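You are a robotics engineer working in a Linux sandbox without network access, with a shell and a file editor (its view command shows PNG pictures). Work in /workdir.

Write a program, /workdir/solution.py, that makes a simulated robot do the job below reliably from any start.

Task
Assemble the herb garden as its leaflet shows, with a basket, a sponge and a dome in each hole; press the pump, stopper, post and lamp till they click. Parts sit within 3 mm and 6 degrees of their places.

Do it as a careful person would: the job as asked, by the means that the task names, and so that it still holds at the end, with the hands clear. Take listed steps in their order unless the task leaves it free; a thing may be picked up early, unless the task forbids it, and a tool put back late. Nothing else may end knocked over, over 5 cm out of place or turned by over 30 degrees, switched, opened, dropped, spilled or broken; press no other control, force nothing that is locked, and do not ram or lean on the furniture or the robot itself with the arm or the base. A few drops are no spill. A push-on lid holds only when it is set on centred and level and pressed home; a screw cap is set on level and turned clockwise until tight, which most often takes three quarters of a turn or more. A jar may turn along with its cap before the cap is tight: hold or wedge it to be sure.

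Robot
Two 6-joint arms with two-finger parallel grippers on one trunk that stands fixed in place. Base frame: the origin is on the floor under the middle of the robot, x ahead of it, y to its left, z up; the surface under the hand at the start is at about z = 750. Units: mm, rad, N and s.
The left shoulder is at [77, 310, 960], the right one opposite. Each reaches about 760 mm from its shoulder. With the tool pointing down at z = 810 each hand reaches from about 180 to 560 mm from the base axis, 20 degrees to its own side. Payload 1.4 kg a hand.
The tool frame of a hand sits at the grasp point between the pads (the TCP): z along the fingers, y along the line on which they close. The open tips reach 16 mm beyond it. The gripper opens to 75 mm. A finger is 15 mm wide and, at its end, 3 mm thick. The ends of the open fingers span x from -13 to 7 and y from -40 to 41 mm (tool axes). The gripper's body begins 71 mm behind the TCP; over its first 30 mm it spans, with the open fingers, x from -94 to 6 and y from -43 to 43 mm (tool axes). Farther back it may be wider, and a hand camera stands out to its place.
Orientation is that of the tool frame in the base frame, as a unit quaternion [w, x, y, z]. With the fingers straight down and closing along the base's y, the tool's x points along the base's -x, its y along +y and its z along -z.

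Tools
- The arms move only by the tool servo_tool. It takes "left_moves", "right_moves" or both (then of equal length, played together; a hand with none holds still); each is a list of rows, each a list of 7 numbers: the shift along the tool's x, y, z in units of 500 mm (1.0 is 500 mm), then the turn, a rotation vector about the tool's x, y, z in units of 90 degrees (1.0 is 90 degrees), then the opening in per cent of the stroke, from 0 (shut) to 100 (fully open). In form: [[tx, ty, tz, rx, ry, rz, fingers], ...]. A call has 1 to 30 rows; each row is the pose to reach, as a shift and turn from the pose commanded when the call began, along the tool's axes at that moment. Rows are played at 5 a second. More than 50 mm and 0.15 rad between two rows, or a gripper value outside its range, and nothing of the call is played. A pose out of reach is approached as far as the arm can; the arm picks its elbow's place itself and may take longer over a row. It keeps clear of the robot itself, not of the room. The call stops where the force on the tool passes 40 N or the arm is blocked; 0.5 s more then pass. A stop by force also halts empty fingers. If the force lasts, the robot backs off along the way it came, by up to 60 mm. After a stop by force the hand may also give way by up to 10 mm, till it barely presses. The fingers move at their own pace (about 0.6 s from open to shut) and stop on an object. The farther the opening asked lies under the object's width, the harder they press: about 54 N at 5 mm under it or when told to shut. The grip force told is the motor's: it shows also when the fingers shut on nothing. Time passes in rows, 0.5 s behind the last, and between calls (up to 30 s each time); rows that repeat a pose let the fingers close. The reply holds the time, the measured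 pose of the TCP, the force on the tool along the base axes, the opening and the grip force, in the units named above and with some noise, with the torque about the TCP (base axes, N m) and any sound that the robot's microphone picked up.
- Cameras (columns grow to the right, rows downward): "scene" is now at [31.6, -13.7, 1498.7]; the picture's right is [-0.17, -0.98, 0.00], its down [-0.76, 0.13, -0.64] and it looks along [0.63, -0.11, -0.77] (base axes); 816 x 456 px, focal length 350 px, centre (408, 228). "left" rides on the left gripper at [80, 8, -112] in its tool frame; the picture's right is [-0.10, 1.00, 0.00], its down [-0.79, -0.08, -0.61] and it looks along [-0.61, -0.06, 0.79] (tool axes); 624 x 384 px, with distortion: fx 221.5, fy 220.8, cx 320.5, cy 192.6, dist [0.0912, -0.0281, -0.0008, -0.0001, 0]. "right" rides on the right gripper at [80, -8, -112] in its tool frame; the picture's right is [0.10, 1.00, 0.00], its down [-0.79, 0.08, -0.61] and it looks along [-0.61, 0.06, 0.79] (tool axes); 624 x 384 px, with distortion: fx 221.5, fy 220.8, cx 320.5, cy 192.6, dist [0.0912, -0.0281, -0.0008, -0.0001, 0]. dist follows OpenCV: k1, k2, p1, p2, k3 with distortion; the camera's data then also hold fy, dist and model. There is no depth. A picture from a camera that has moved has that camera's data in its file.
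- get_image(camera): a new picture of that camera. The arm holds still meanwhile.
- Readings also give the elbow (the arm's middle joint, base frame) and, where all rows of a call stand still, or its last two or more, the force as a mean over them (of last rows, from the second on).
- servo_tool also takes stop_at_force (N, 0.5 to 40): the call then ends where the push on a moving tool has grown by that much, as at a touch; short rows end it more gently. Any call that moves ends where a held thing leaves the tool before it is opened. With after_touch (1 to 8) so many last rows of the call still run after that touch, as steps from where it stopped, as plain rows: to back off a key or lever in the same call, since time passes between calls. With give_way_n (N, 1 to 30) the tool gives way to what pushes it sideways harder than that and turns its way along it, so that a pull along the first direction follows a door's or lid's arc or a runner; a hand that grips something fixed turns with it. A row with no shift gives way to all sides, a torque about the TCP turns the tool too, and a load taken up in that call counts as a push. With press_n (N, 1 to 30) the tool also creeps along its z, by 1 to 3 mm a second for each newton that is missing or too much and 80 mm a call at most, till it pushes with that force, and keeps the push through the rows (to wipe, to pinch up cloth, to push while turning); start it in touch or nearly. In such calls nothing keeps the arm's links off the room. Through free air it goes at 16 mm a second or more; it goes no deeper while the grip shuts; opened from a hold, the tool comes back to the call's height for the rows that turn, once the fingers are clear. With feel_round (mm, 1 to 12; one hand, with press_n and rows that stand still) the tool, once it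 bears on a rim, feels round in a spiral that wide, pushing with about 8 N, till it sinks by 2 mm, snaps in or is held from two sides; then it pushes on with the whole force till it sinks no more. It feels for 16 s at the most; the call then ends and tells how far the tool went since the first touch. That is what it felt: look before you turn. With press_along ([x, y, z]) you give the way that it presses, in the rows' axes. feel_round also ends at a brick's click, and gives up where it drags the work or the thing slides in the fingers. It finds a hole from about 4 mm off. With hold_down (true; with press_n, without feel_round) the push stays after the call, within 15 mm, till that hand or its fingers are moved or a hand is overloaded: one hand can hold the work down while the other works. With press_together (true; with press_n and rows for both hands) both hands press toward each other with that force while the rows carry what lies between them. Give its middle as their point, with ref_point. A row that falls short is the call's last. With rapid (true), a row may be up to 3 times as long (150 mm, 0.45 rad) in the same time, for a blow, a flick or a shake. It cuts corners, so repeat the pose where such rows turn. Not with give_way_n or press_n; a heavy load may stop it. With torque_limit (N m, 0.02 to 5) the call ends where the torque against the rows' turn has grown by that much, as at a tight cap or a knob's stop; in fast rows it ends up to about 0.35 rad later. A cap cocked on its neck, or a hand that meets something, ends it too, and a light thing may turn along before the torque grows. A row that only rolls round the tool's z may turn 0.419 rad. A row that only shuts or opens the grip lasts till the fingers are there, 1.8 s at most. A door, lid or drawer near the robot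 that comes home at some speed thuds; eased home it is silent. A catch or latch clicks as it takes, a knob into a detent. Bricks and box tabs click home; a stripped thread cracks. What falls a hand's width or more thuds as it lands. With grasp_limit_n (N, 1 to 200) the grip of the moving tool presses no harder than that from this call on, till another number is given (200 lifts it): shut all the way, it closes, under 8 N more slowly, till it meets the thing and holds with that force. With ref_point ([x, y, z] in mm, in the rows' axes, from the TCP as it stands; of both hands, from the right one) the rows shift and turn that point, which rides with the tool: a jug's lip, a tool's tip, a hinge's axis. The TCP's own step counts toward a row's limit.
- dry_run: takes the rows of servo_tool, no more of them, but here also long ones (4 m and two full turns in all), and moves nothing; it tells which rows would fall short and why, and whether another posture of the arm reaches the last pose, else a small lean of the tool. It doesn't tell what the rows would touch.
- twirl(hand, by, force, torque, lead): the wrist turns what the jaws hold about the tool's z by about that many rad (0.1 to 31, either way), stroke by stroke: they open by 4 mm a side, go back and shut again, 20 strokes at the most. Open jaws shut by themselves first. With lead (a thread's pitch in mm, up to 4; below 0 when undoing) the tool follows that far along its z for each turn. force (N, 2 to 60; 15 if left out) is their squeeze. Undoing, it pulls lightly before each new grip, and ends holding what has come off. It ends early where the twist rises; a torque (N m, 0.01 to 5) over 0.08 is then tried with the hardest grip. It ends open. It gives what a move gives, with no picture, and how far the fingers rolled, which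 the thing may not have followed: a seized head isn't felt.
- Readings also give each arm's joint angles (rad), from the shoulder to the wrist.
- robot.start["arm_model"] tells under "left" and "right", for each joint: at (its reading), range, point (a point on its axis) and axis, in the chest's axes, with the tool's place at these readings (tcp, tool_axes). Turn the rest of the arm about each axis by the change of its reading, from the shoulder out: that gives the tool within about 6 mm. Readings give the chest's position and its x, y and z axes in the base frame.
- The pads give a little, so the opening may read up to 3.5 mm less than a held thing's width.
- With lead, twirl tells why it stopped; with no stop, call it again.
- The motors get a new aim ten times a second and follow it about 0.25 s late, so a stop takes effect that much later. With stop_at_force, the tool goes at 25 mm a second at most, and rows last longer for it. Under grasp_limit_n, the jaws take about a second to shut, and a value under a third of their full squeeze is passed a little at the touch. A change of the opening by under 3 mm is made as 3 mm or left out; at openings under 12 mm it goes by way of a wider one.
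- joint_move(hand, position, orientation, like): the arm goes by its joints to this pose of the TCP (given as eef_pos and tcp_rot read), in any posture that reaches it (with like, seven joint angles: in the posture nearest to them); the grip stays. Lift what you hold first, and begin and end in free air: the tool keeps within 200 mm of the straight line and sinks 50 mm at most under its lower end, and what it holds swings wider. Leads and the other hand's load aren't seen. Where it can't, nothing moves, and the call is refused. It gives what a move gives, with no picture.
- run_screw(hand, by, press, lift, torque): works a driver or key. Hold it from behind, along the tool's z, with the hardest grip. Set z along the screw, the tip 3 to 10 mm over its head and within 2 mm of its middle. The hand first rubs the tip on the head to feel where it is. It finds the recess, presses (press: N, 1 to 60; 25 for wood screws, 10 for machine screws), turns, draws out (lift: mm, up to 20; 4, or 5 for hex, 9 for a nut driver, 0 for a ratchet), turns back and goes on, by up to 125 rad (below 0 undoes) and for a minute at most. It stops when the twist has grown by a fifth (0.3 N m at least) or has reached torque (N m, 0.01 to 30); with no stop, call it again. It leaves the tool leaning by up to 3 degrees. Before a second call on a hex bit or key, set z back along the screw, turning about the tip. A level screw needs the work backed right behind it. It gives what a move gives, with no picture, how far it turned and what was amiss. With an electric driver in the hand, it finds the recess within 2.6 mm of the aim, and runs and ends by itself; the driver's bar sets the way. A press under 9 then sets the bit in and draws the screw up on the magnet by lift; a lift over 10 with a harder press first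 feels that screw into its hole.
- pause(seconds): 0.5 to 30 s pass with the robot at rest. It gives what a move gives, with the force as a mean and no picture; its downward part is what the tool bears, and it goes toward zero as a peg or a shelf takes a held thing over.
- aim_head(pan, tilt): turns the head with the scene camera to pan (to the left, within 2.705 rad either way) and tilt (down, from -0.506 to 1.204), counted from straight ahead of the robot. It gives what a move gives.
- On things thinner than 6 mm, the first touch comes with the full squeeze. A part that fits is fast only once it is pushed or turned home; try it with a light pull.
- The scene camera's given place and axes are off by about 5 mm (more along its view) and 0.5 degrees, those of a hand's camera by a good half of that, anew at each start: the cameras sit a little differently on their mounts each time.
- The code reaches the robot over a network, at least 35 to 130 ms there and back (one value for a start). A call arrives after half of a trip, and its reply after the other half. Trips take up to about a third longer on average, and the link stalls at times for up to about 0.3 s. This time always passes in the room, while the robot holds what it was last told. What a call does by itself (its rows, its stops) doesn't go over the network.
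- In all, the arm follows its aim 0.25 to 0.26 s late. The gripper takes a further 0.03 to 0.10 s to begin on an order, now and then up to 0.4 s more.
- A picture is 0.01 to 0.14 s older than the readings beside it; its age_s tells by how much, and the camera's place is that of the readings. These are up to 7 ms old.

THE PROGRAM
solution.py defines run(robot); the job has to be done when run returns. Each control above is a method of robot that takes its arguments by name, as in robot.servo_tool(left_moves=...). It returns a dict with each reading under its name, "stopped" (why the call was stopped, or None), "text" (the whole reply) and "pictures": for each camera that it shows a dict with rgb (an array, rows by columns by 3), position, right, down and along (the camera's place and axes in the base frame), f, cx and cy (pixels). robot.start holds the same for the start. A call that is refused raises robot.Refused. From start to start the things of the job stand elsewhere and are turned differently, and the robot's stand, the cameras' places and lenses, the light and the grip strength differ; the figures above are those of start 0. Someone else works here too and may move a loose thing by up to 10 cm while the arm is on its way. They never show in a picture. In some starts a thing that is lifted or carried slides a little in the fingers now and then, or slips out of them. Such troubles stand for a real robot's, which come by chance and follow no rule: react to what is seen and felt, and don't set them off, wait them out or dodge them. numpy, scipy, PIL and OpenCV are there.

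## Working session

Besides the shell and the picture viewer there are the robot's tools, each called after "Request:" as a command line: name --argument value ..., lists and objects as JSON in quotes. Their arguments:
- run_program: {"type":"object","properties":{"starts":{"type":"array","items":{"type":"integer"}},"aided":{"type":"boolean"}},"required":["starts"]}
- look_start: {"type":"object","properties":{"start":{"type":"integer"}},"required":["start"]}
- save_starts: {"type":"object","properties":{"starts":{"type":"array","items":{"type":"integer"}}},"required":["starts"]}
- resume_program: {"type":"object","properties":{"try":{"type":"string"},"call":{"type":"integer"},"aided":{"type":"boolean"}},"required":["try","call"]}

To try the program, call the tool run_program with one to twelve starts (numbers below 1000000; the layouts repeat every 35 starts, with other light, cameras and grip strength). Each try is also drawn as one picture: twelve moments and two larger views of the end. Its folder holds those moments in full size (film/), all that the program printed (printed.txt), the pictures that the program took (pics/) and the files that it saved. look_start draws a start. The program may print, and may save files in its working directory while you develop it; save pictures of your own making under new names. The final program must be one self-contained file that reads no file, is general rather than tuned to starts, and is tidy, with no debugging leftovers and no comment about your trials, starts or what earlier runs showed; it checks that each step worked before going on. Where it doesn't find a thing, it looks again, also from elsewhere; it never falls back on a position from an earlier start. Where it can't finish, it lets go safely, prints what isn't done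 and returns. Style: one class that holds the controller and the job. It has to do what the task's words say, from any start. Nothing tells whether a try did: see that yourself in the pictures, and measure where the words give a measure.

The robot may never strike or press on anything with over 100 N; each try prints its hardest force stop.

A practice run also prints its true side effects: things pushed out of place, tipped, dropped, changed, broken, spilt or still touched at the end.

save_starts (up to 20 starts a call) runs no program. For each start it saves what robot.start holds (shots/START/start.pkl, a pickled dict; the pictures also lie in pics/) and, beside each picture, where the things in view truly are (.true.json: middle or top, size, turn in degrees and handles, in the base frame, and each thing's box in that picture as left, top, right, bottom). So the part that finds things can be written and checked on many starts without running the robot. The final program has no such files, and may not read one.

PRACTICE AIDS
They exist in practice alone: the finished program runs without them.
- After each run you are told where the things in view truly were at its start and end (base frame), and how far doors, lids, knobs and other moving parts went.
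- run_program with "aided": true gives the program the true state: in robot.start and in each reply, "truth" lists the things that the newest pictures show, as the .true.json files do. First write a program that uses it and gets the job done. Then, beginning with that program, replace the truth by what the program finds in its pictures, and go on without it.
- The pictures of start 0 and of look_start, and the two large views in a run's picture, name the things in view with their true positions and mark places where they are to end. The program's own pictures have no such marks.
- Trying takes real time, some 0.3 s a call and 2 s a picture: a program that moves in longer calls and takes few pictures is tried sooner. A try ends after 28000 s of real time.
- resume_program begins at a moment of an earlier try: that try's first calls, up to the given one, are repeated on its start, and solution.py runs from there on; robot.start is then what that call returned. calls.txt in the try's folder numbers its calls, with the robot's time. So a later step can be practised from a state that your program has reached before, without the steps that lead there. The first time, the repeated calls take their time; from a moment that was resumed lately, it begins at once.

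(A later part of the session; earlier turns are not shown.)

```bash
cd /workdir; cat src/g_*.py
```

```text
    # ---------------------------------------------------------------------------- planning

    @staticmethod
    def grasp(thing, side, tilt):
        """The tool's pose in a part's frame when it faces the part from this side."""
        grip, angle = GRIPS[thing.kind], np.radians(tilt)
        return shift(0, grip.y, grip.tip + 6 * np.cos(angle) + 7 * abs(np.sin(angle))) @ tool(side, tilt) @ inv(PINCH)

    @staticmethod
    def alike(thing):
        """The turns about its axis that leave a part looking the same."""
        return [spin(angle) for angle in range(0, 360, KINDS[thing.kind].repeat or 15)]

    @staticmethod
    def bearing(arm, place):
        """Direction from the shoulder to a place, in degrees."""
        return np.degrees(np.arctan2(*(place - shoulder(arm.sign))[1::-1]))

    def strain(self, arm, T, lift):
        """How awkward a tool pose and the one above it are for the arm; infinite if out of reach."""
        low, high = [self.joints_for(arm, shift(z=z) @ T) for z in (0, lift)]
        free = min(leeway(low), leeway(high))
        cramped = max(0, 220 - np.linalg.norm((apply(T, -WRIST_TO_TOOL[:3, 3]) - shoulder(arm.sign))[:2])) / 20
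        return np.inf if free < .08 else 30 * max(0, .35 - free) + abs(low[5]) + 2 * abs(low[4] - np.pi / 2) + cramped

    def crowding(self, arm, T, opening, lift, ignore=()):
        """How near the open hand comes to things on its way down to T; infinite if it would touch one."""
        gap = min(self.room(arm, shift(z=z) @ T, opening, ignore=[*ignore, self.other(arm)]) for z in (0, lift / 2, lift))
        return np.inf if gap < 1 else max(0, 7 - gap)

    def best_turn(self, arm, thing, T, grasp, opening, lift):
        """Of the turns that leave the part at T looking the same, the handiest one, as (cost, turn)."""
        best = (np.inf, None)
        for cost, turned in sorted([(self.strain(arm, T @ turned @ grasp, lift), turned) for turned in self.alike(thing)],
                                   key=first):
            if cost < best[0]:
                best = min(best, (cost + self.crowding(arm, T @ turned @ grasp, opening, lift, [thing]), turned), key=first)
        return best

    def seat_turn(self, arm, thing, target, grasp, width):
        grip = GRIPS[thing.kind]
        return self.best_turn(arm, thing, shift(z=max(grip.stages[-1][0], 0)) @ target, grasp, width + 12, grip.hover + 20)

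    def plan(self, thing, target):
        """The handiest arm, grasp and turn for taking a part to the target pose, or None."""
        best = (np.inf, None)
        for tilt, arm, (side, width) in itertools.product(range(0, 50, 6), self.arms, GRIPS[thing.kind].widths.items()):
            cost, grasp = tilt / 6 + (arm is not self.last_arm), self.grasp(thing, side, tilt)
            if cost < best[0]:
                taking, before = self.best_turn(arm, thing, self.where(thing), grasp, width + 16, 45)
                if cost + taking < best[0]:
                    putting, after = self.seat_turn(arm, thing, target, grasp, width)
                    if cost + taking + putting < best[0]:
                        best = cost + taking + putting, Record(arm=arm, grasp=before @ grasp, width=width, turn=after @ inv(before))
        return best[1]

    def choose(self, kind, base, seats):
        """The next loose part, its seat and the plan for it.

        A part that lies on the tank goes first, then the side of the last arm; far seats go before near ones.
        """
        side = self.last_arm.sign
        loose = sorted(self.loose(kind), key=lambda thing: (distance(thing.T, self.tank.T) > 150, side * thing.T[1, 3]))
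        for thing, seat in itertools.product(loose, sorted(seats, key=lambda seat: (self.where(base) @ seat)[:2, 3] @ (-1, side))):
            plan = self.plan(thing, self.where(base) @ seat)
            if plan is not None:
                plan.base, plan.seat = base, seat
                return thing, plan
        raise RuntimeError(f'no {kind} can be taken to its seat')

    def plan_press(self, thing):
        """The handiest arm for pressing on a seated part, and the tool's pose in the part's frame."""
        (top, opening), best = PRESSED[thing.kind], (np.inf, None, None)
        for tilt, arm, yaw in itertools.product(range(0, 45, 5), self.arms, range(0, 360, 30)):
            touch = shift(z=top) @ tool(yaw, tilt) @ inv(FINGERTIPS)
            cost = tilt / 4 + 2 * (arm is not self.last_arm) + self.strain(arm, self.where(thing) @ touch, 40)
            if cost < best[0]:
                best = min(best, (cost + self.crowding(arm, self.where(thing) @ touch, opening, 40, [thing]), arm, touch), key=first)
        if best[1] is None:
            raise RuntimeError(f'the {thing.kind} cannot be reached')
        return best[1:]

    def viewpoint(self, arm, place, sight, yaw, ignore=()):
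        """The handiest tool pose from about this direction that has the place at a point of sight, as (cost, pose)."""
        best = (np.inf, None)
        for tilt, off in itertools.product((12, 22, 34, 46), (0, -20, 20, -40, 40)):
            T = pose(place) @ tool(yaw + off, tilt) @ inv(sight)
            cost = tilt / 10 + abs(off) / 10 + self.strain(arm, T, 0)
            if cost < best[0] and self.room(arm, T, 75, ignore=ignore) > 25:
                best = cost, T
        return best

    # ---------------------------------------------------------------------------- looking

    def peer(self, place):
        """Looks at a place with the free hand that gets there best, else with the head."""
        options = [(*self.viewpoint(arm, place, AHEAD, self.bearing(arm, place), self.arms), arm)
                   for arm in self.arms if arm.held is None]
        _, T, arm = min(options, key=first)
        if T is None:
            return self.overview()
        self.use(arm)
        self.travel(arm, T, grip=75)
        return self.look(arm)

    def overview(self):
        for arm in self.arms:
            self.park(arm)
        return self.look(self.head)

    def seek(self, kind):
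        """Looks for the missing things of a kind, with the head and then with the hands from place to place."""
        if kind not in DARK:
            self.discover(self.overview(), [kind], [WORKSPACE])
        last = [thing.last_seen[:2, 3] for thing in self.missing(kind) if thing.last_seen is not None]
        places = last + [tray.T[:2, 3] for tray in self.all('tray')][::-1]
        around = itertools.product((260, 400, 540), range(-600, 400, 190))
        for place in places + sorted(map(np.array, around), key=lambda other: np.linalg.norm(other - (places or [0])[0])):
            if self.missing(kind):
                self.discover(self.peer(np.r_[place, TABLE + 50]), [kind], [(place, 170)])
        if self.missing(kind):
            raise RuntimeError(f'a {kind} is nowhere to be seen')

    def confirm(self, view, thing):
        """Makes sure that a loose thing is where it is thought to be. If it is not, looks round for it and raises an error."""
        self.note('confirm %s %.2f' % (thing.kind, self.likeness(view, thing)))
        if self.likeness(view, thing) > .4:
            return
        before = thing.T
        self.loosen(thing, None)
        self.discover(view, [thing.kind], [(before[:2, 3], 130)])
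        if thing.T is None:
            thing.mistaken.append(before)
        if thing.T is None or distance(thing.T, before) > 12 or np.linalg.norm(to_twist(inv(before) @ thing.T)[3:]) > .2:
            raise RuntimeError(f'the {thing.kind} is not where it was')

    def check_tank(self, eyes):
        """Looks with these cameras and makes sure that the tank has stayed in its place."""
        for eye in eyes:
            view = self.look(eye)
            matches = [thing.match for thing in (self.tank, *self.all('deck'))
                       if thing.match is not None and among(self.tank, (thing, thing.holder))]
            if max(matches, default=1) < .4 and eye is not self.head and not (eye.held and eye.held.kind in WATCHED):
                self.confirm(view, self.tank)

    def watch(self, arm, place):
        """Brings the other hand to look at a place from the side. Gives the cameras that see the place."""
        other = self.other(arm)
        T = self.viewpoint(other, place, BETWEEN_FINGERS, 80 * other.sign)[1]
        if T is None:
            return [arm, self.head]
        self.travel(other, T, grip=75)
        return [arm, other, self.head]

    def astray(self, view, thing):
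        """The pose in which a view shows a part out of its seat, or None if it sits there."""
        seated, middle = thing.T, shift(z=thing.core[1])
        self.refit(view, thing, FREE, middle)
        seen, likeness = self.where(thing), self.likeness(view, thing)
        off, thing.T = to_twist(inv(seated @ middle) @ thing.T @ middle), seated
        self.note('seated %s %.2f -> %.2f %s %s' % (thing.kind, self.likeness(view, thing), likeness, off[:3], np.degrees(off[3:])))
        tipped = np.hypot(*off[3:5]) * thing.core[0] * (thing.kind == 'deck')
        return seen if likeness < .3 or np.hypot(*off[:2]) > 4 or off[2] + tipped > GRIPS[thing.kind].proud else None

    # ---------------------------------------------------------------------------- handling

    def take(self, thing, plan):
        """Grips a thing where it stands."""
        arm, above = plan.arm, shift(z=40)
        self.use(arm)
        self.travel(arm, above @ thing.T @ plan.grasp, shake=True, grip=min(75, plan.width + 20))
        for _ in range(3):
            self.confirm(self.look(arm), thing)
            goal = thing.T @ plan.grasp
            if np.linalg.norm(self.miss(arm, above @ goal)[:2]) < 5:
                break
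            self.settle(arm, above @ goal, 2)
        self.glide(arm, goal, exact=True)
        self.note('down', arm, goal)
        if self.miss(arm, goal)[2] > 10:
            raise RuntimeError(f'the fingers met something over the {thing.kind}')
        self.squeeze(arm, 0, GRIPS[thing.kind].force)
        if abs(self.opening(arm) - plan.width) > 6:
            raise RuntimeError(f'the fingers missed the {thing.kind}')
        slid = to_twist(inv(self.hand(arm) @ PINCH) @ goal @ PINCH) * (1, 0, 1, 0, 1, 0)
        plan.origin, thing.T = thing.T, PINCH @ from_twist(slid) @ inv(PINCH) @ inv(plan.grasp)
        thing.holder, arm.held, arm.hold, arm.plan = arm, thing, self.opening(arm), plan
        pinch = inv(thing.T) @ PINCH
        arm.pinch = pose(pinch[:3, 3]) @ spin(heading(pinch @ spin(90)) - 90)
        self.forget(thing, covariance(GRIPPED, arm.pinch))
        thing.drift = covariance(CREEPING, arm.pinch)
        if thing.kind in RACKED:
            thing.shape = KINDS[thing.kind].shape

    def let_go(self, arm, height=40):
        self.relax(arm)
        self.loosen(arm.held, self.where(arm.held))
        self.squeeze(arm, min(75, arm.hold + 15))
        self.rise(arm, height)

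    def put_back(self, arm):
        """Sets the held part down where it was taken from."""
        thing, place = arm.held, arm.plan.origin
        self.travel(arm, shift(z=35) @ place @ inv(thing.T), shake=True)
        self.look(arm)
        self.settle(arm, shift(z=25) @ place @ inv(thing.T), 1.2, thing.T)
        self.glide(arm, place @ inv(thing.T))
        self.let_go(arm)

    def insert(self, arm):
        """Takes the held part to its seat and lowers it into it. Where it meets a rim, it tries again a little aside."""
        thing, plan, grip = arm.held, arm.plan, GRIPS[arm.held.kind]
        hover, eyes = grip.hover, [arm]

        def goal(x, y, z):
            return shift(x, y, z) @ self.where(plan.base) @ plan.seat @ plan.turn @ inv(thing.T)
        if self.strain(arm, goal(0, 0, 0), hover + 15) == np.inf:
            self.put_back(arm)
            raise RuntimeError(f'the seat of the {thing.kind} is out of reach')
        self.travel(arm, goal(0, 0, hover + 15), shake=True)
        if thing.kind in WATCHED:
            eyes = self.watch(arm, apply(self.where(plan.base) @ plan.seat, (0, 0, 22)))
        self.check_tank(eyes)
        for x, y in GROPING:
            for _ in range(3):
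                self.settle(arm, goal(x, y, hover), grip.play, thing.T)
                self.check_tank(eyes)
                self.note('hover', arm, goal(x, y, hover), thing.T)
                if np.hypot(*self.miss(arm, goal(x, y, hover), thing.T)[:2]) < 1.5 * grip.play:
                    break
            for z, limit in grip.stages:
                self.glide(arm, goal(x, y, z))
                self.note('in %d' % z, arm, goal(x, y, 0), thing.T)
                miss = self.miss(arm, goal(x, y, 0), thing.T)
                if miss[2] > limit or thing.kind == 'deck' and np.hypot(*miss[3:5]) > .015:
                    break
            else:
                if thing.kind == 'lamp':
                    self.bear_down(arm, goal(x, y, 0), thing.T, grip.proud)
                return
            arm.slip = KNOCKED
            self.glide(arm, goal(x, y, hover))
            self.look(arm)
        raise RuntimeError(f'the {thing.kind} does not go into its seat')

    def leave_seated(self, arm):
        """Lets go of the inserted part, which from now on counts as sitting in its seat."""
        thing, seat = arm.held, self.where(arm.plan.base) @ arm.plan.seat
        height = np.clip(self.where(thing)[2, 3] - seat[2, 3], 0, GRIPS[thing.kind].proud)
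        self.let_go(arm, 85 if thing.kind == 'post' else 40)
        thing.T, thing.holder, thing.drift = inv(self.tank.T) @ seat, self.tank, covariance(SEATED)
        self.forget(thing, covariance([.7, .7, .05, 1e-4, 1e-4, .005]))
        self.placed = Record(thing=thing, seat=arm.plan.seat, height=height)

    def bear_down(self, arm, goal, point, height, forces=PUSHES):
        """Pushes a frame that rides on the tool down toward its place at the goal, harder and harder until a click."""
        clicks, down = self.clicks, np.array([0, 0, -1])
        load = np.r_[down, np.cross(goal[:3, :3] @ point[:3, 3], down)]
        bend = jacobian(arm.sign, self.joints_for(arm, goal)).T @ load / STIFFNESS
        for force in forces:
            q = self.joints_for(arm, shift(z=np.clip(self.miss(arm, goal, point)[2], 0, height)) @ goal)
            self.send(arm, self.rows_through(arm, [q + force * bend], 12))
            self.note('press %d' % force, arm, goal, point)
            if self.clicks > clicks or self.miss(arm, goal, point)[2] < -10:
                break
        self.send(arm, self.rows_through(arm, [q], 10))
        self.note('eased', arm, goal, point)

    def press(self, thing, height):
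        """Presses with the fingertips on a part that stands this high in its seat."""
        arm, touch = self.plan_press(thing)
        self.use(arm)
        self.travel(arm, shift(z=height + 25) @ self.where(thing) @ touch, shake=True, grip=PRESSED[thing.kind][1])
        self.look(arm)
        goal = self.where(thing) @ touch
        self.settle(arm, shift(z=height + 10) @ goal, 1.5, FINGERTIPS)
        self.glide(arm, shift(z=height) @ goal)
        self.bear_down(arm, goal, FINGERTIPS, height, PUSHES if thing.kind in CLICKING else PUSHES[:3])
        self.glide(arm, shift(z=height + 30) @ goal)

    def clicked(self, thing):
        return self.clicks > CLICKING.index(thing.kind)

    def secure(self, seats):
        """Checks the part just placed and presses it home. Takes its seat off the list, or counts it as loose again."""
        thing, height = self.placed.thing, self.placed.height
        seen = self.astray(self.look(self.last_arm), thing)
        if seen is not None:
            seen = self.astray(self.peer(apply(self.where(thing), (0, 0, thing.core[1]))), thing)
        centred = seen is None or np.linalg.norm((seen - self.where(thing))[:2, 3]) < 4
        if centred and thing.kind in CLICKING:
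            for _ in range(2):
                if not self.clicked(thing):
                    self.press(thing, height)
            seen = None if self.clicked(thing) else self.where(thing) @ shift(z=height)
        elif centred and seen is not None and thing.kind in PRESSED:
            self.press(thing, height)
            seen = self.astray(self.look(self.last_arm), thing)
        if seen is not None:
            self.note('ASTRAY')
            self.loosen(thing, seen)
            return
        seats[:] = [seat for seat in seats if seat is not self.placed.seat]
        if thing.kind == 'deck':
            self.tank.shape, self.tank.material, self.tank.core = COVERED_TANK, GREEN, (50, TANK_RIM)

    # ---------------------------------------------------------------------------- the tank

    def tank_way(self):
        """Poses by which the tank slides to the near end of the lane between the trays, its peg away."""
        right, left = sorted([tray.T[:2, 3] for tray in self.all('tray')], key=lambda place: place[1])
        near, lane = max(left[0] - 105, 270), (left[1] + right[1]) / 2
        now = np.r_[self.tank.T[:2, 3], wrap(heading(self.tank.T) + 90)]
        stops = [now, (near, lane + 22, 0)]
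        if abs(now[2]) > 20:
            stops[1:1] = [(max(near, 340), lane, now[2]), (max(near, 340), lane, 0)]
        way = [point for a, b in zip(stops, stops[1:])
               for point in np.linspace(a, b, int(np.linalg.norm(np.subtract(a, b) * (1, 1, 2)) / 15) + 2)[1:]]
        return [shift(x, y, TABLE) @ spin(yaw - 90) for x, y, yaw in way]

    def plan_slide(self, way):
        """The grasp of the tank's peg that follows the way farthest."""
        best, seated = (0, None), [thing for thing in self.things if thing.holder is self.tank]
        for tilt, arm, (side, width) in itertools.product(range(0, 50, 8), self.arms, GRIPS['tank'].widths.items()):
            grasp, ignore = self.grasp(self.tank, side, tilt), [self.tank, self.other(arm), *seated]
            cost = self.strain(arm, self.tank.T @ grasp, 40)
            if cost < np.inf and self.crowding(arm, self.tank.T @ grasp, 35, 40) < np.inf:
                reached = list(itertools.takewhile(lambda T: self.strain(arm, T @ grasp, 40) < np.inf
                                                   and self.room(arm, T @ grasp, 35, ignore=ignore) > 12, way))
                gain = len(reached) - (cost + tilt / 8) / 20
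                best = max(best, (gain, Record(arm=arm, grasp=grasp, width=width, way=reached)), key=first)
        return best[1]

    def slide_tank(self):
        """Slides the tank by its peg to where both hands reach all of it."""
        tank = self.tank
        for _ in range(5):
            way = self.tank_way()
            if distance(tank.T, way[-1]) < 22 and abs(wrap(heading(tank.T) + 90)) < 7:
                return
            plan = self.plan_slide(way)
            if plan is None:
                return
            self.note('slide %s %d/%d' % (plan.arm.name, len(plan.way), len(way)))
            self.take(tank, plan)
            arm, goal = plan.arm, plan.way[-1] @ inv(tank.T)
            self.send(arm, self.rows_through(arm, [self.joints_for(arm, T @ inv(tank.T)) for T in plan.way], 12))
            for _ in range(2):
                self.send(arm, self.rows_through(arm, [self.aim(arm) + .8 * (self.joints_for(arm, goal) - self.joints(arm))], 8))
                self.note('slid', arm, goal, tank.T)
            self.leave_tank(arm)
            self.confirm(self.look(arm), tank)

    def leave_tank(self, arm):
        self.let_go(arm)
        self.loosen(self.tank, shift(*self.tank.T[:2, 3], TABLE) @ spin(heading(self.tank.T)))

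    # ----------------------------------------------------------------------------- the job

    def survey(self):
        """Finds the kit: the light things with the head, the small dark ones with a hand."""
        for arm in self.arms:
            self.park(arm)
        scene = self.snap(self.head)
        self.discover(scene, [kind for kind in KINDS if kind not in DARK])
        self.match(scene, self.things)
        for kind in ('tray', 'tank'):
            if self.missing(kind):
                self.seek(kind)
        for arm in (self.right, self.left):
            self.use(arm)
            self.travel(arm, shift(330, self.tank.T[1, 3] - 130 * arm.sign, 940) @ tool(15 * arm.sign, 15), shake=True)
            self.look(arm)
        for tray in self.all('tray'):
            if any(distance(tray.T, dome.T) < 200 for dome in self.all('dome')):
                self.discover(self.peer(tray.T[:3, 3] + (75, 0, 60)), RACKED, [(tray.T[:2, 3], 145)])
        self.discover(scene, ['pump'])

    def fit(self, kind, base, seats):
        """Brings one part to one of the free seats."""
        for name in ('tank', kind):
            if self.missing(name):
                self.seek(name)
        arm = next((arm for arm in self.arms if arm.held is not None), None)
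        if arm is None:
            if kind != 'lamp':
                self.slide_tank()
            thing, plan = self.choose(kind, self.all(base)[0], seats)
            self.take(thing, plan)
            arm = plan.arm
            self.rise(arm)
        self.use(arm)
        self.look(arm)
        self.insert(arm)
        self.leave_seated(arm)

    def recover(self):
        """Brings the working hand clear of the things after a setback."""
        arm = self.last_moved
        if arm.held is self.tank:
            self.leave_tank(arm)
        else:
            self.relax(arm)
            if arm.held is None:
                self.squeeze(arm, min(75, self.opening(arm) + 15))
            if self.room(arm, self.hand(arm), self.opening(arm), arm.held and (arm.held, arm.held.T)) < 20:
                self.rise(arm, 30)

    def persist(self, action, *arguments):
        """Does a thing, again after each setback up to a limit. Tells whether it was done."""
        for _ in range(5):
            try:
                if self.trouble is not None:
                    self.recover()
                action(*arguments)
                self.trouble = None
                return True
            except (RuntimeError, self.robot.Refused) as error:
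                self.note('SETBACK %s' % error)
                self.trouble = error
        return False

    def withdraw(self):
        """Sets down what is still held and takes both hands clear."""
        for arm in self.arms:
            if arm.held is not None:
                self.use(arm)
                self.put_back(arm)
        for arm in self.arms:
            self.park(arm)

    def assemble(self):
        todo = [(kind, base, list(seats)) for kind, base, seats in STEPS]
        going = self.persist(self.survey)
        for kind, base, seats in todo:
            for _ in range(len(seats) + 4):
                if going and seats:
                    going = self.persist(self.fit, kind, base, seats) and self.persist(self.secure, seats)
            going = going and not seats
        if not going:
            left = ', '.join(f'{len(seats)} x {kind}' for kind, _, seats in todo if seats)
            print(f'Not done: {left} ({self.trouble or "a part does not stay in its seat"}).')
        self.persist(self.withdraw)
```

```bash
cd /workdir; cat src/d_kit.py src/f_move.py
```

```text
# -------------------------------------------------------------------------------- the kit

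TABLE, TRAY_FLOOR, TANK_RIM = 750.0, 24.0, 75.0
HOLES = [(x, y) for y in (29, -29) for x in (-66, 66)]
FILLER, PEG = (0, -42), (0, 82.5)

# A part's frame has its origin under its middle (the lamp's: under its cap) and z upward.
TOP = dict(material=LIT, rims=(1,), crease=True, sides=False)
UNSEEN = dict(material=LIT, rims=(), sides=False)
TRAY = join(block(279.6, 320.2, 29.5, 30, WOOD, corner=11, sides=False, solid=False, step=10))
PIN = dict(width=18, depth=12, material=BLACK, corner=2, step=2)
COVERED_TANK = join(without(join(block(240, 135, 0, 75, corner=14, solid=False, step=5, **TOP),
                                 block(36, 31, 0, 75, y=82, **TOP)), (-18.5, 18.5), (66, 69)),
                    frame(240, 135, 4, 0, 75), block(232, 127, 0, 6, **UNSEEN), block(low=75, high=96.5, y=PEG[1], **PIN))
TANK = join(COVERED_TANK, block(231, 126, 6, 75, corner=10, hole=True, step=5, **TOP), frame(50, 40, 3, 6, 12),
            block(50, 40, 6, 12, GREEN, solid=False), block(43, 33.5, 6, 12, GREEN, hole=True))
PUMP = join(block(40.4, 30.4, 1.5, 29.5, SLATE, crease=True, step=2), lathe([(4, 30), (4, 42)], **UNSEEN))
DECK = join(block(230, 125.5, 0, 6, GREEN, corner=10, sides=False, step=6),
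            *[lathe([(17, 0), (17, 6)], GREEN, *hole, hole=True, rims=(1,)) for hole in HOLES],
            lathe([(9.8, 0), (9.8, 6)], GREEN, *FILLER, hole=True, rims=(1,)), block(12, 34, 6, 27, y=5, **UNSEEN))
STOPPER = join(lathe([(12.4, 7.4), (12.5, 19.8)], BLUE, crease=True), lathe([(9, 1), (9.5, 8)], BLUE, rims=(0,)))
COLLAR = join(lathe([(19.8, 36), (19.9, 43), (18.5, 47.8)], BLACK, crease=True), lathe([(16, 36), (16, 48)], hole=True, **TOP))
BASKET = join(COLLAR, lathe([(10.4, .3), (16, 36)], BLACK, rims=(0,)))
RACK = lathe([(30, 0), (30, 19)], **UNSEEN)
RACKED_BASKET = join(RACK, COLLAR, lathe([(15, 20), (15.5, 36)], BLACK, rims=(0,), sides=False))
DIMPLE = lathe([(3.6, 50), (3.6, 55)], hole=True, **TOP)
SPONGE = join(lathe([(6.8, .2), (11.5, 30), (12.3, 42), (12.4, 54.7)], BROWN, crease=True), DIMPLE)
RACKED_SPONGE = join(RACK, lathe([(11.9, 20), (13.6, 55)], BROWN, crease=True), DIMPLE)
DOME = join(lathe([(24, .3), (23.7, 25.4), (22.1, 31), (17.8, 34.6), (12, 36)], CLEAR))
POST = join(block(27, 21, 0, 160, STEEL, step=4), block(low=160, high=181.5, **PIN))
LAMP = without(join(block(198.6, 47.5, 0, 16.2, y=-82.5, corner=12, step=5, **TOP), block(28, 45.5, 0, 16.2, y=-36.3, **TOP),
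                    block(32.4, 27.3, 0, 27.7, step=2, **TOP)), (-13.5, 13.5), (-62, -56))

# core: radius and height of a disc that shows the part's material from anywhere above.
# repeat: the turn after which it looks the same, 0 if it is round.
KINDS = dict(
    tray=Record(count=2, shape=TRAY, material=WOOD, core=(125, 24), repeat=180),
    tank=Record(count=1, shape=TANK, material=WHITE, core=(55, 50), repeat=360),
    deck=Record(count=1, shape=DECK, material=GREEN, core=(50, 4), repeat=360),
    lamp=Record(count=1, shape=LAMP, material=WHITE, core=(10, 24), repeat=360),
    post=Record(count=1, shape=POST, material=STEEL, core=(8, 110), repeat=180),
    stopper=Record(count=1, shape=STOPPER, material=BLUE, core=(10, 18), repeat=0),
    dome=Record(count=4, shape=DOME, material=CLEAR, core=(18, 24), repeat=0),
    basket=Record(count=4, shape=BASKET, material=BLACK, core=(17, 44), repeat=0),
    sponge=Record(count=4, shape=SPONGE, material=BROWN, core=(9, 42), repeat=0),
    pump=Record(count=1, shape=PUMP, material=SLATE, core=(14, 24), repeat=180))
RACKED = dict(basket=RACKED_BASKET, sponge=RACKED_SPONGE)

# How each part is held. widths: by the direction (degrees) in which the hand faces it; y and tip: the place
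# of the pinch and the height of the fingertips on it; force: of the grip; play: how far off its seat it may start.
# Heights over the seat: hover, from which it is lowered; stages, each an aim and the height that it must then
# be under; proud, up to which it counts as in its seat.
GRIPS = dict(
    tank=Record(widths={0: 12, 90: 18, 180: 12, 270: 18}, y=PEG[1], tip=83, force=200),
    pump=Record(widths={0: 32, 90: 42}, y=0, tip=14, force=200, play=.7, hover=16, stages=[(-2, 4.5)], proud=4.5),
    deck=Record(widths={90: 14, 270: 14}, y=2, tip=10, force=200, play=.6, hover=16, stages=[(-4, 6)], proud=2.5),
    stopper=Record(widths={0: 26}, y=0, tip=11.5, force=200, play=.7, hover=17, stages=[(-1, 5)], proud=5),
    basket=Record(widths={0: 40}, y=0, tip=38, force=10, play=1.2, hover=45, stages=[(26, 33), (2, 8)], proud=6),
    sponge=Record(widths={0: 27}, y=0, tip=43, force=5, play=1.2, hover=55, stages=[(36, 43), (10, 16)], proud=6),
    dome=Record(widths={0: 47}, y=0, tip=9, force=8, play=.8, hover=22, stages=[(1, 7)], proud=6),
    post=Record(widths={0: 21, 90: 27}, y=0, tip=112, force=200, play=.7, hover=31, stages=[(12, 19), (3, 12)], proud=12),
    lamp=Record(widths={90: 32, 270: 32}, y=-4, tip=7, force=200, play=.7, hover=31, stages=[(12, 19), (5, 15)], proud=15))
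PINCH, FINGERTIPS = shift(-1, 0, 10), shift(4, 0, 16)  # in the tool's frame

# The leaflet's steps: the part, what it sits on, and its seats there.
STEPS = [('pump', 'tank', [shift(z=6)]), ('deck', 'tank', [shift(z=68)]), ('stopper', 'deck', [shift(*FILLER, -2.5)]),
         *[(name, 'deck', [shift(*hole, z) for hole in HOLES]) for name, z in (('basket', -30.5), ('sponge', -28), ('dome', 5.5))],
         ('post', 'tank', [shift(*PEG, 75)]), ('lamp', 'post', [shift(z=160)])]
CLICKING = ('pump', 'stopper', 'post', 'lamp')
# The height of the face on which a part is pressed, and the fingers' opening for it.
PRESSED = dict(pump=(30, 16), deck=(27, 0), stopper=(20, 0), post=(182, 0), lamp=(28, 0))
PUSHES = (4, 10, 15, 19, 23, 27, 31, 35)
WATCHED = ('post', 'lamp')  # the hand that holds them cannot see their seats

# Back edge (x) and thickness (y) of a finger along the tool's z; its front edge is at x = 6.
FINGER = [(-45, -44.7, 22.1), (-25, -34.4, 13.5), (-3, -20.8, 5.9), (10, -10.5, 4.0), (16, -5.0, 2.7)]
FINGERS = {side: join(loft([oblong(6 - back, thick, z, (6 + back) / 2, side * thick / 2) for z, back, thick in FINGER],
                           BLACK, rims=(4,), step=2)) for side in (-1, 1)}
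PALM = join(block(100, 130, -200, -45, x=-44, **UNSEEN))
HAND = join(PALM, block(100, 50, -175, -98, x=56, **UNSEEN), block(90, 90, -280, -200, x=-44, **UNSEEN))
FINGER_POINTS = np.array([(x, y, z) for z in (16, 10, 3, -4, -12, -22, -33, -45, -60)
                          for back, thick in [[np.interp(z, *np.transpose(FINGER)[[0, k]]) for k in (1, 2)]]
                          for x in np.linspace(back - 2 - max(0, -45 - z), 7, 3 + (z < 0) + (z < -20)) for y in (0, thick)])
BODY_POINTS = np.array([*itertools.product(np.linspace(-94, 6, 7), np.linspace(-43, 43, 6), (-68,)),
                        *itertools.product((-94, -44, 6), (-43, -15, 15, 43), (-90, -115)),
                        *itertools.product((72, 88, 105), (-24, 0, 24), (-101, -120, -140)),
                        *itertools.product((20, 45), (-15, 15), (-135, -165))])
AHEAD, BETWEEN_FINGERS = shift(2, 0, 178), shift(-92, 0, 187)  # places that a hand's camera sees well
MOUNTS = dict(left=from_twist([80, 7.9, -111.1, -.4968, -.548, 1.602]),
              right=from_twist([80, -7.9, -111.1, -.534, -.484, 1.4165]))

# -------------------------------------------------------------------------------- the arm

LOWEST = np.array([-2.583, -1.536, .035, -1.536, .035, -2.059])
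HIGHEST = np.array([3.019, 2.059, 3.054, 1.536, 3.107, 2.059])
UPPER_ARM, FOREARM, FOREARM_SLANT = 264.0, np.hypot(245, 60), np.arctan2(245, 60)
STIFFNESS = np.array([80, 80, 80, 10, 10, 10]) * 1e3  # N mm per rad
FRICTION = np.array([6, 15, 11, 10, 10, 8]) * 1e-3  # rad by which each joint trails its aim
TREMOR = FRICTION * (1, 1, -1, 1, 1, 1)
ROW_UNITS = np.array([500] * 3 + [np.pi / 2] * 3)
ROBOT_PLATE = hull([oblong(300, 760, z, x=-5) for z in (880, 915)])
WRIST_TO_TOOL = shift(44, 0, 166.3)


def shoulder(sign):
    """Foot of an arm; sign is 1 for the right arm and -1 for the left one."""
    return np.array([60.0, -300.0 * sign, 960.0])


def forward(sign, q):
    return (pose(shoulder(sign)) @ turn('z', sign * q[0]) @ shift(20) @ turn('y', q[1]) @ shift(z=UPPER_ARM)
            @ turn('y', q[2] - np.pi / 2) @ shift(245, 0, 60) @ turn('y', q[3]) @ shift(74)
            @ turn('z', sign * (np.pi / 2 - q[4])) @ turn('y', np.pi / 2) @ turn('z', sign * q[5]) @ WRIST_TO_TOOL)


def backward(sign, T):
    """Joint angles for a tool pose; beyond the reach, those of the stretched arm pointing there."""
    wrist = T[:3, 3] - T[:3, :3] @ WRIST_TO_TOOL[:3, 3] - shoulder(sign)
    swing = np.arctan2(wrist[1], wrist[0])
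    local = turn('z', -swing) @ T
    pitch, sway = np.arctan2(-local[2, 2], local[0, 2]), np.arcsin(np.clip(local[1, 2], -1, 1))
    out, up = np.hypot(*wrist[:2]) - 20 - 74 * np.cos(pitch), wrist[2] + 74 * np.sin(pitch)
    bend = np.arccos(np.clip((out ** 2 + up ** 2 - UPPER_ARM ** 2 - FOREARM ** 2) / (2 * UPPER_ARM * FOREARM), -1, 1))
    lift = np.arctan2(out, up) - np.arctan2(FOREARM * np.sin(bend), UPPER_ARM + FOREARM * np.cos(bend))
    rest = (turn('y', pitch) @ turn('z', sway) @ turn('y', np.pi / 2)).T @ local
    return np.array([sign * swing, lift, bend + np.pi / 2 - FOREARM_SLANT, pitch - lift - bend + FOREARM_SLANT,
                     np.pi / 2 - sign * sway, sign * np.arctan2(rest[1, 0], rest[0, 0])])


def leeway(q):
    """How far (rad) the joints are from their stops, and the elbow from being stretched."""
    return min((q - LOWEST).min(), (HIGHEST - q).min(), (q[2] - np.pi / 2 + FOREARM_SLANT - .25) / 2)


def jacobian(sign, q):
    """Shift and turn of the tool, along the base's axes, per rad of each joint."""
    return np.kron(np.eye(2), forward(sign, q)[:3, :3]) @ derivative(lambda joints: forward(sign, joints), q)


    # ----------------------------------------------------------------------------- moving

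    def send(self, arm, joints, grip=None, **options):
        """Plays a list of joint aims, a row each. A stop or a lost load raises an error."""
        arm.grip, self.last_moved = arm.grip if grip is None else grip, arm
        for start in range(0, len(joints), 30):
            poses = [forward(arm.sign, q) for q in joints[start:start + 30]]
            rows = [[*(to_twist(inv(arm.command) @ T) / ROW_UNITS).tolist(), arm.grip / .75] for T in poses]
            self.reading = self.robot.servo_tool(**{arm.name + '_moves': rows}, **options)
            heard, stopped = self.reading.get('heard', ''), self.reading['stopped']
            self.clicks += heard.count('snap') - heard.count('pop')
            arm.command = self.read_pose(arm) if stopped else poses[-1]
            if arm.held is not None and self.opening(arm) < arm.hold - 7:
                kind = arm.held.kind
                self.loosen(arm.held, None)
                raise RuntimeError(f'the {kind} slipped out of the fingers')
            if stopped:
                raise RuntimeError(stopped)

    def aim(self, arm):
        return backward(arm.sign, arm.command)

    def rows_through(self, arm, corners, pace=35):
        """Joint aims from the present one through the corners, eased in and out, about pace mm apart."""
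        corners = np.array([self.aim(arm), *corners])
        fine = np.vstack([np.linspace(a, b, 8, endpoint=False) for a, b in zip(corners, corners[1:])] + [corners[-1:]])
        poses = [forward(arm.sign, q) for q in fine]
        steps = [to_twist(inv(A) @ B) for A, B in zip(poses, poses[1:])]
        length = np.cumsum([0] + [max(np.linalg.norm(s[:3]), 330 * np.linalg.norm(s[3:]), 1e-6) for s in steps])
        speeds = np.ones(int(length[-1] / pace) + 3)
        speeds[[0, -1]], speeds[-2] = .4, .75
        marks = np.cumsum(speeds) / speeds.sum() * length[-1]
        return list(np.transpose([np.interp(marks, length, column) for column in fine.T]))

    def line_to(self, arm, goal):
        """Moves the tool straight to a pose and shakes it to rest there."""
        start = self.true_pose(arm, self.aim(arm))
        way = to_twist(inv(start) @ goal)
        corners = [self.joints_for(arm, start @ from_twist(way * share)) for share in (.25, .5, .75, 1)]
        self.send_shaking(arm, self.rows_through(arm, corners, 12))

    def send_shaking(self, arm, rows, **options):
        """Plays the rows and ends with a fading tremor that frees the joints from their friction."""
        tremor = [rows[-1] + (-1) ** k * size * TREMOR for k, size in enumerate(np.linspace(1.8, .3, 8))]
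        self.send(arm, rows + tremor + rows[-1:], **options)
        arm.command = arm.command @ from_twist(.7 * to_twist(inv(arm.command) @ self.read_pose(arm)))

    def glide(self, arm, goal, exact=False):
        """Moves the tool straight to a pose without a tremor, each joint's aim leading by its friction."""
        start = self.hand(arm)
        way = to_twist(inv(start) @ goal)
        count = int(max(np.linalg.norm(way[:3]), 200 * np.linalg.norm(way[3:])) / 10) + 2
        rows = [self.joints_for(arm, start @ from_twist(way * share))
                for share in np.sin(np.arange(1, count + 1) / count * np.pi / 2)]
        sense = np.clip((rows[-1] - self.joints(arm)) / .004, -1, 1)
        self.send(arm, [q + .85 * FRICTION * sense for q in rows])
        if exact and abs(self.miss(arm, goal)[2]) > 1.2:
            short = rows[-1] - self.joints(arm)
            self.send(arm, [self.aim(arm) + short * (short * sense > 0)] * 2)

    def rise(self, arm, height=40):
        self.glide(arm, shift(z=height) @ self.hand(arm))

    def miss(self, arm, goal, point=PINCH):
        """How far a frame that rides on the tool is from where it would be at the goal, in the base's axes."""
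        here, there = self.hand(arm) @ point, goal @ point
        return np.r_[here[:3, 3] - there[:3, 3], to_twist(here @ inv(there))[3:]]

    def settle(self, arm, goal, play, point=PINCH):
        """Brings the hand to rest at the goal, within the play if it can."""
        for _ in range(5):
            miss = self.miss(arm, goal, point)
            if np.hypot(*miss[:2]) < play and abs(miss[2]) < 3 and np.linalg.norm(miss[3:]) < .015:
                break
            self.line_to(arm, goal)

    def relax(self, arm):
        """Takes the strain off an arm by aiming at where it is."""
        self.send(arm, self.rows_through(arm, [self.joints(arm)], 15))

    def squeeze(self, arm, opening, force=200):
        self.send(arm, [self.aim(arm)] * 2, grip=opening, grasp_limit_n=force)

    def room(self, arm, T, opening, load=None, ignore=()):
        """Least gap between the hand at T, with a load given as (thing, pose in the tool's frame), and all else."""
        fingers = [(FINGER_POINTS + (0, opening / 2, 0)) * (1, side, 1) for side in (-1, 1)]
        carried = [] if load is None else [apply(load[1], load[0].shape.edges[::4, :3])]
        points = apply(T, np.vstack([BODY_POINTS, *fingers, *carried]))
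        gaps = [(points[:, 2] - self.floor(points)).min(), clearance(points, [ROBOT_PLATE]),
                (self.back_edge() + .2 * (points[:, 2] - TABLE) - points[:, 0]).min()]
        if not among(self.other(arm), ignore):
            gaps.append(clearance(apply(inv(self.hand(self.other(arm))), points), HAND.hulls) - 15)
        for thing in self.things:
            if thing.shape.hulls and thing is not arm.held and not among(thing, ignore):
                local = apply(inv(self.where(thing)), points)
                local = local[np.linalg.norm(local, axis=1) < thing.shape.radius + 40]
                if len(local):
                    gaps.append(clearance(local, thing.shape.hulls))
        return min(gaps)

    def back_edge(self):
        """The leaflet and other things stand behind the trays; the hands keep in front of them."""
        return max([tray.T[0, 3] + 185 for tray in self.all('tray')], default=np.inf)

    def raised(self, arm, T, height):
        """Joints for a pose lifted to the height, and drawn in toward the shoulder as far as that takes."""
        inward = unit((shoulder(arm.sign) - T[:3, 3]) * (1, 1, 0))
        for pull in range(0, 300, 15):
            q = self.joints_for(arm, pose(pull * inward + (0, 0, max(0, height - T[2, 3]))) @ T)
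            if leeway(q) > .05:
                return q
        return self.joints_for(arm, T)

    def travel(self, arm, goal, shake=False, **options):
        """Takes the hand to a pose by the lowest way that keeps it and its load clear of everything."""
        start, load = self.hand(arm), arm.held and (arm.held, arm.held.T)
        opening = self.opening(arm) if load else max(self.opening(arm), options.get('grip', 0))
        ends, best = [(T, self.room(arm, T, opening, load) - 2) for T in (start, goal)], (-np.inf, None)

        def slack(T):
            return self.room(arm, T, opening, load) - min(25, *[gap + .25 * distance(T, end) for end, gap in ends])
        for height in (0, 860, 890, 920, 950, 990, 1030, 1070):
            corners = [self.raised(arm, T, height) for T in (start, goal) if T[2, 3] < height] + [self.joints_for(arm, goal)]
            least = min(slack(self.true_pose(arm, q)) for q in self.rows_through(arm, corners, 20)[1:])
            best = max(best, (least - height / 1000, corners), key=first)
            if least >= 0:
                break
        (self.send_shaking if shake else self.send)(arm, self.rows_through(arm, best[1], 28 if load else 38), **options)

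    def park(self, arm):
        goal = pose((150, -560 * arm.sign, 1010)) @ tool(-60 * arm.sign, 8)
        if distance(self.hand(arm), goal) > 60:
            self.travel(arm, goal)

    def use(self, arm):
        """Clears the other arm out of the way of this one."""
        self.park(self.other(arm))
        self.last_arm = arm
```

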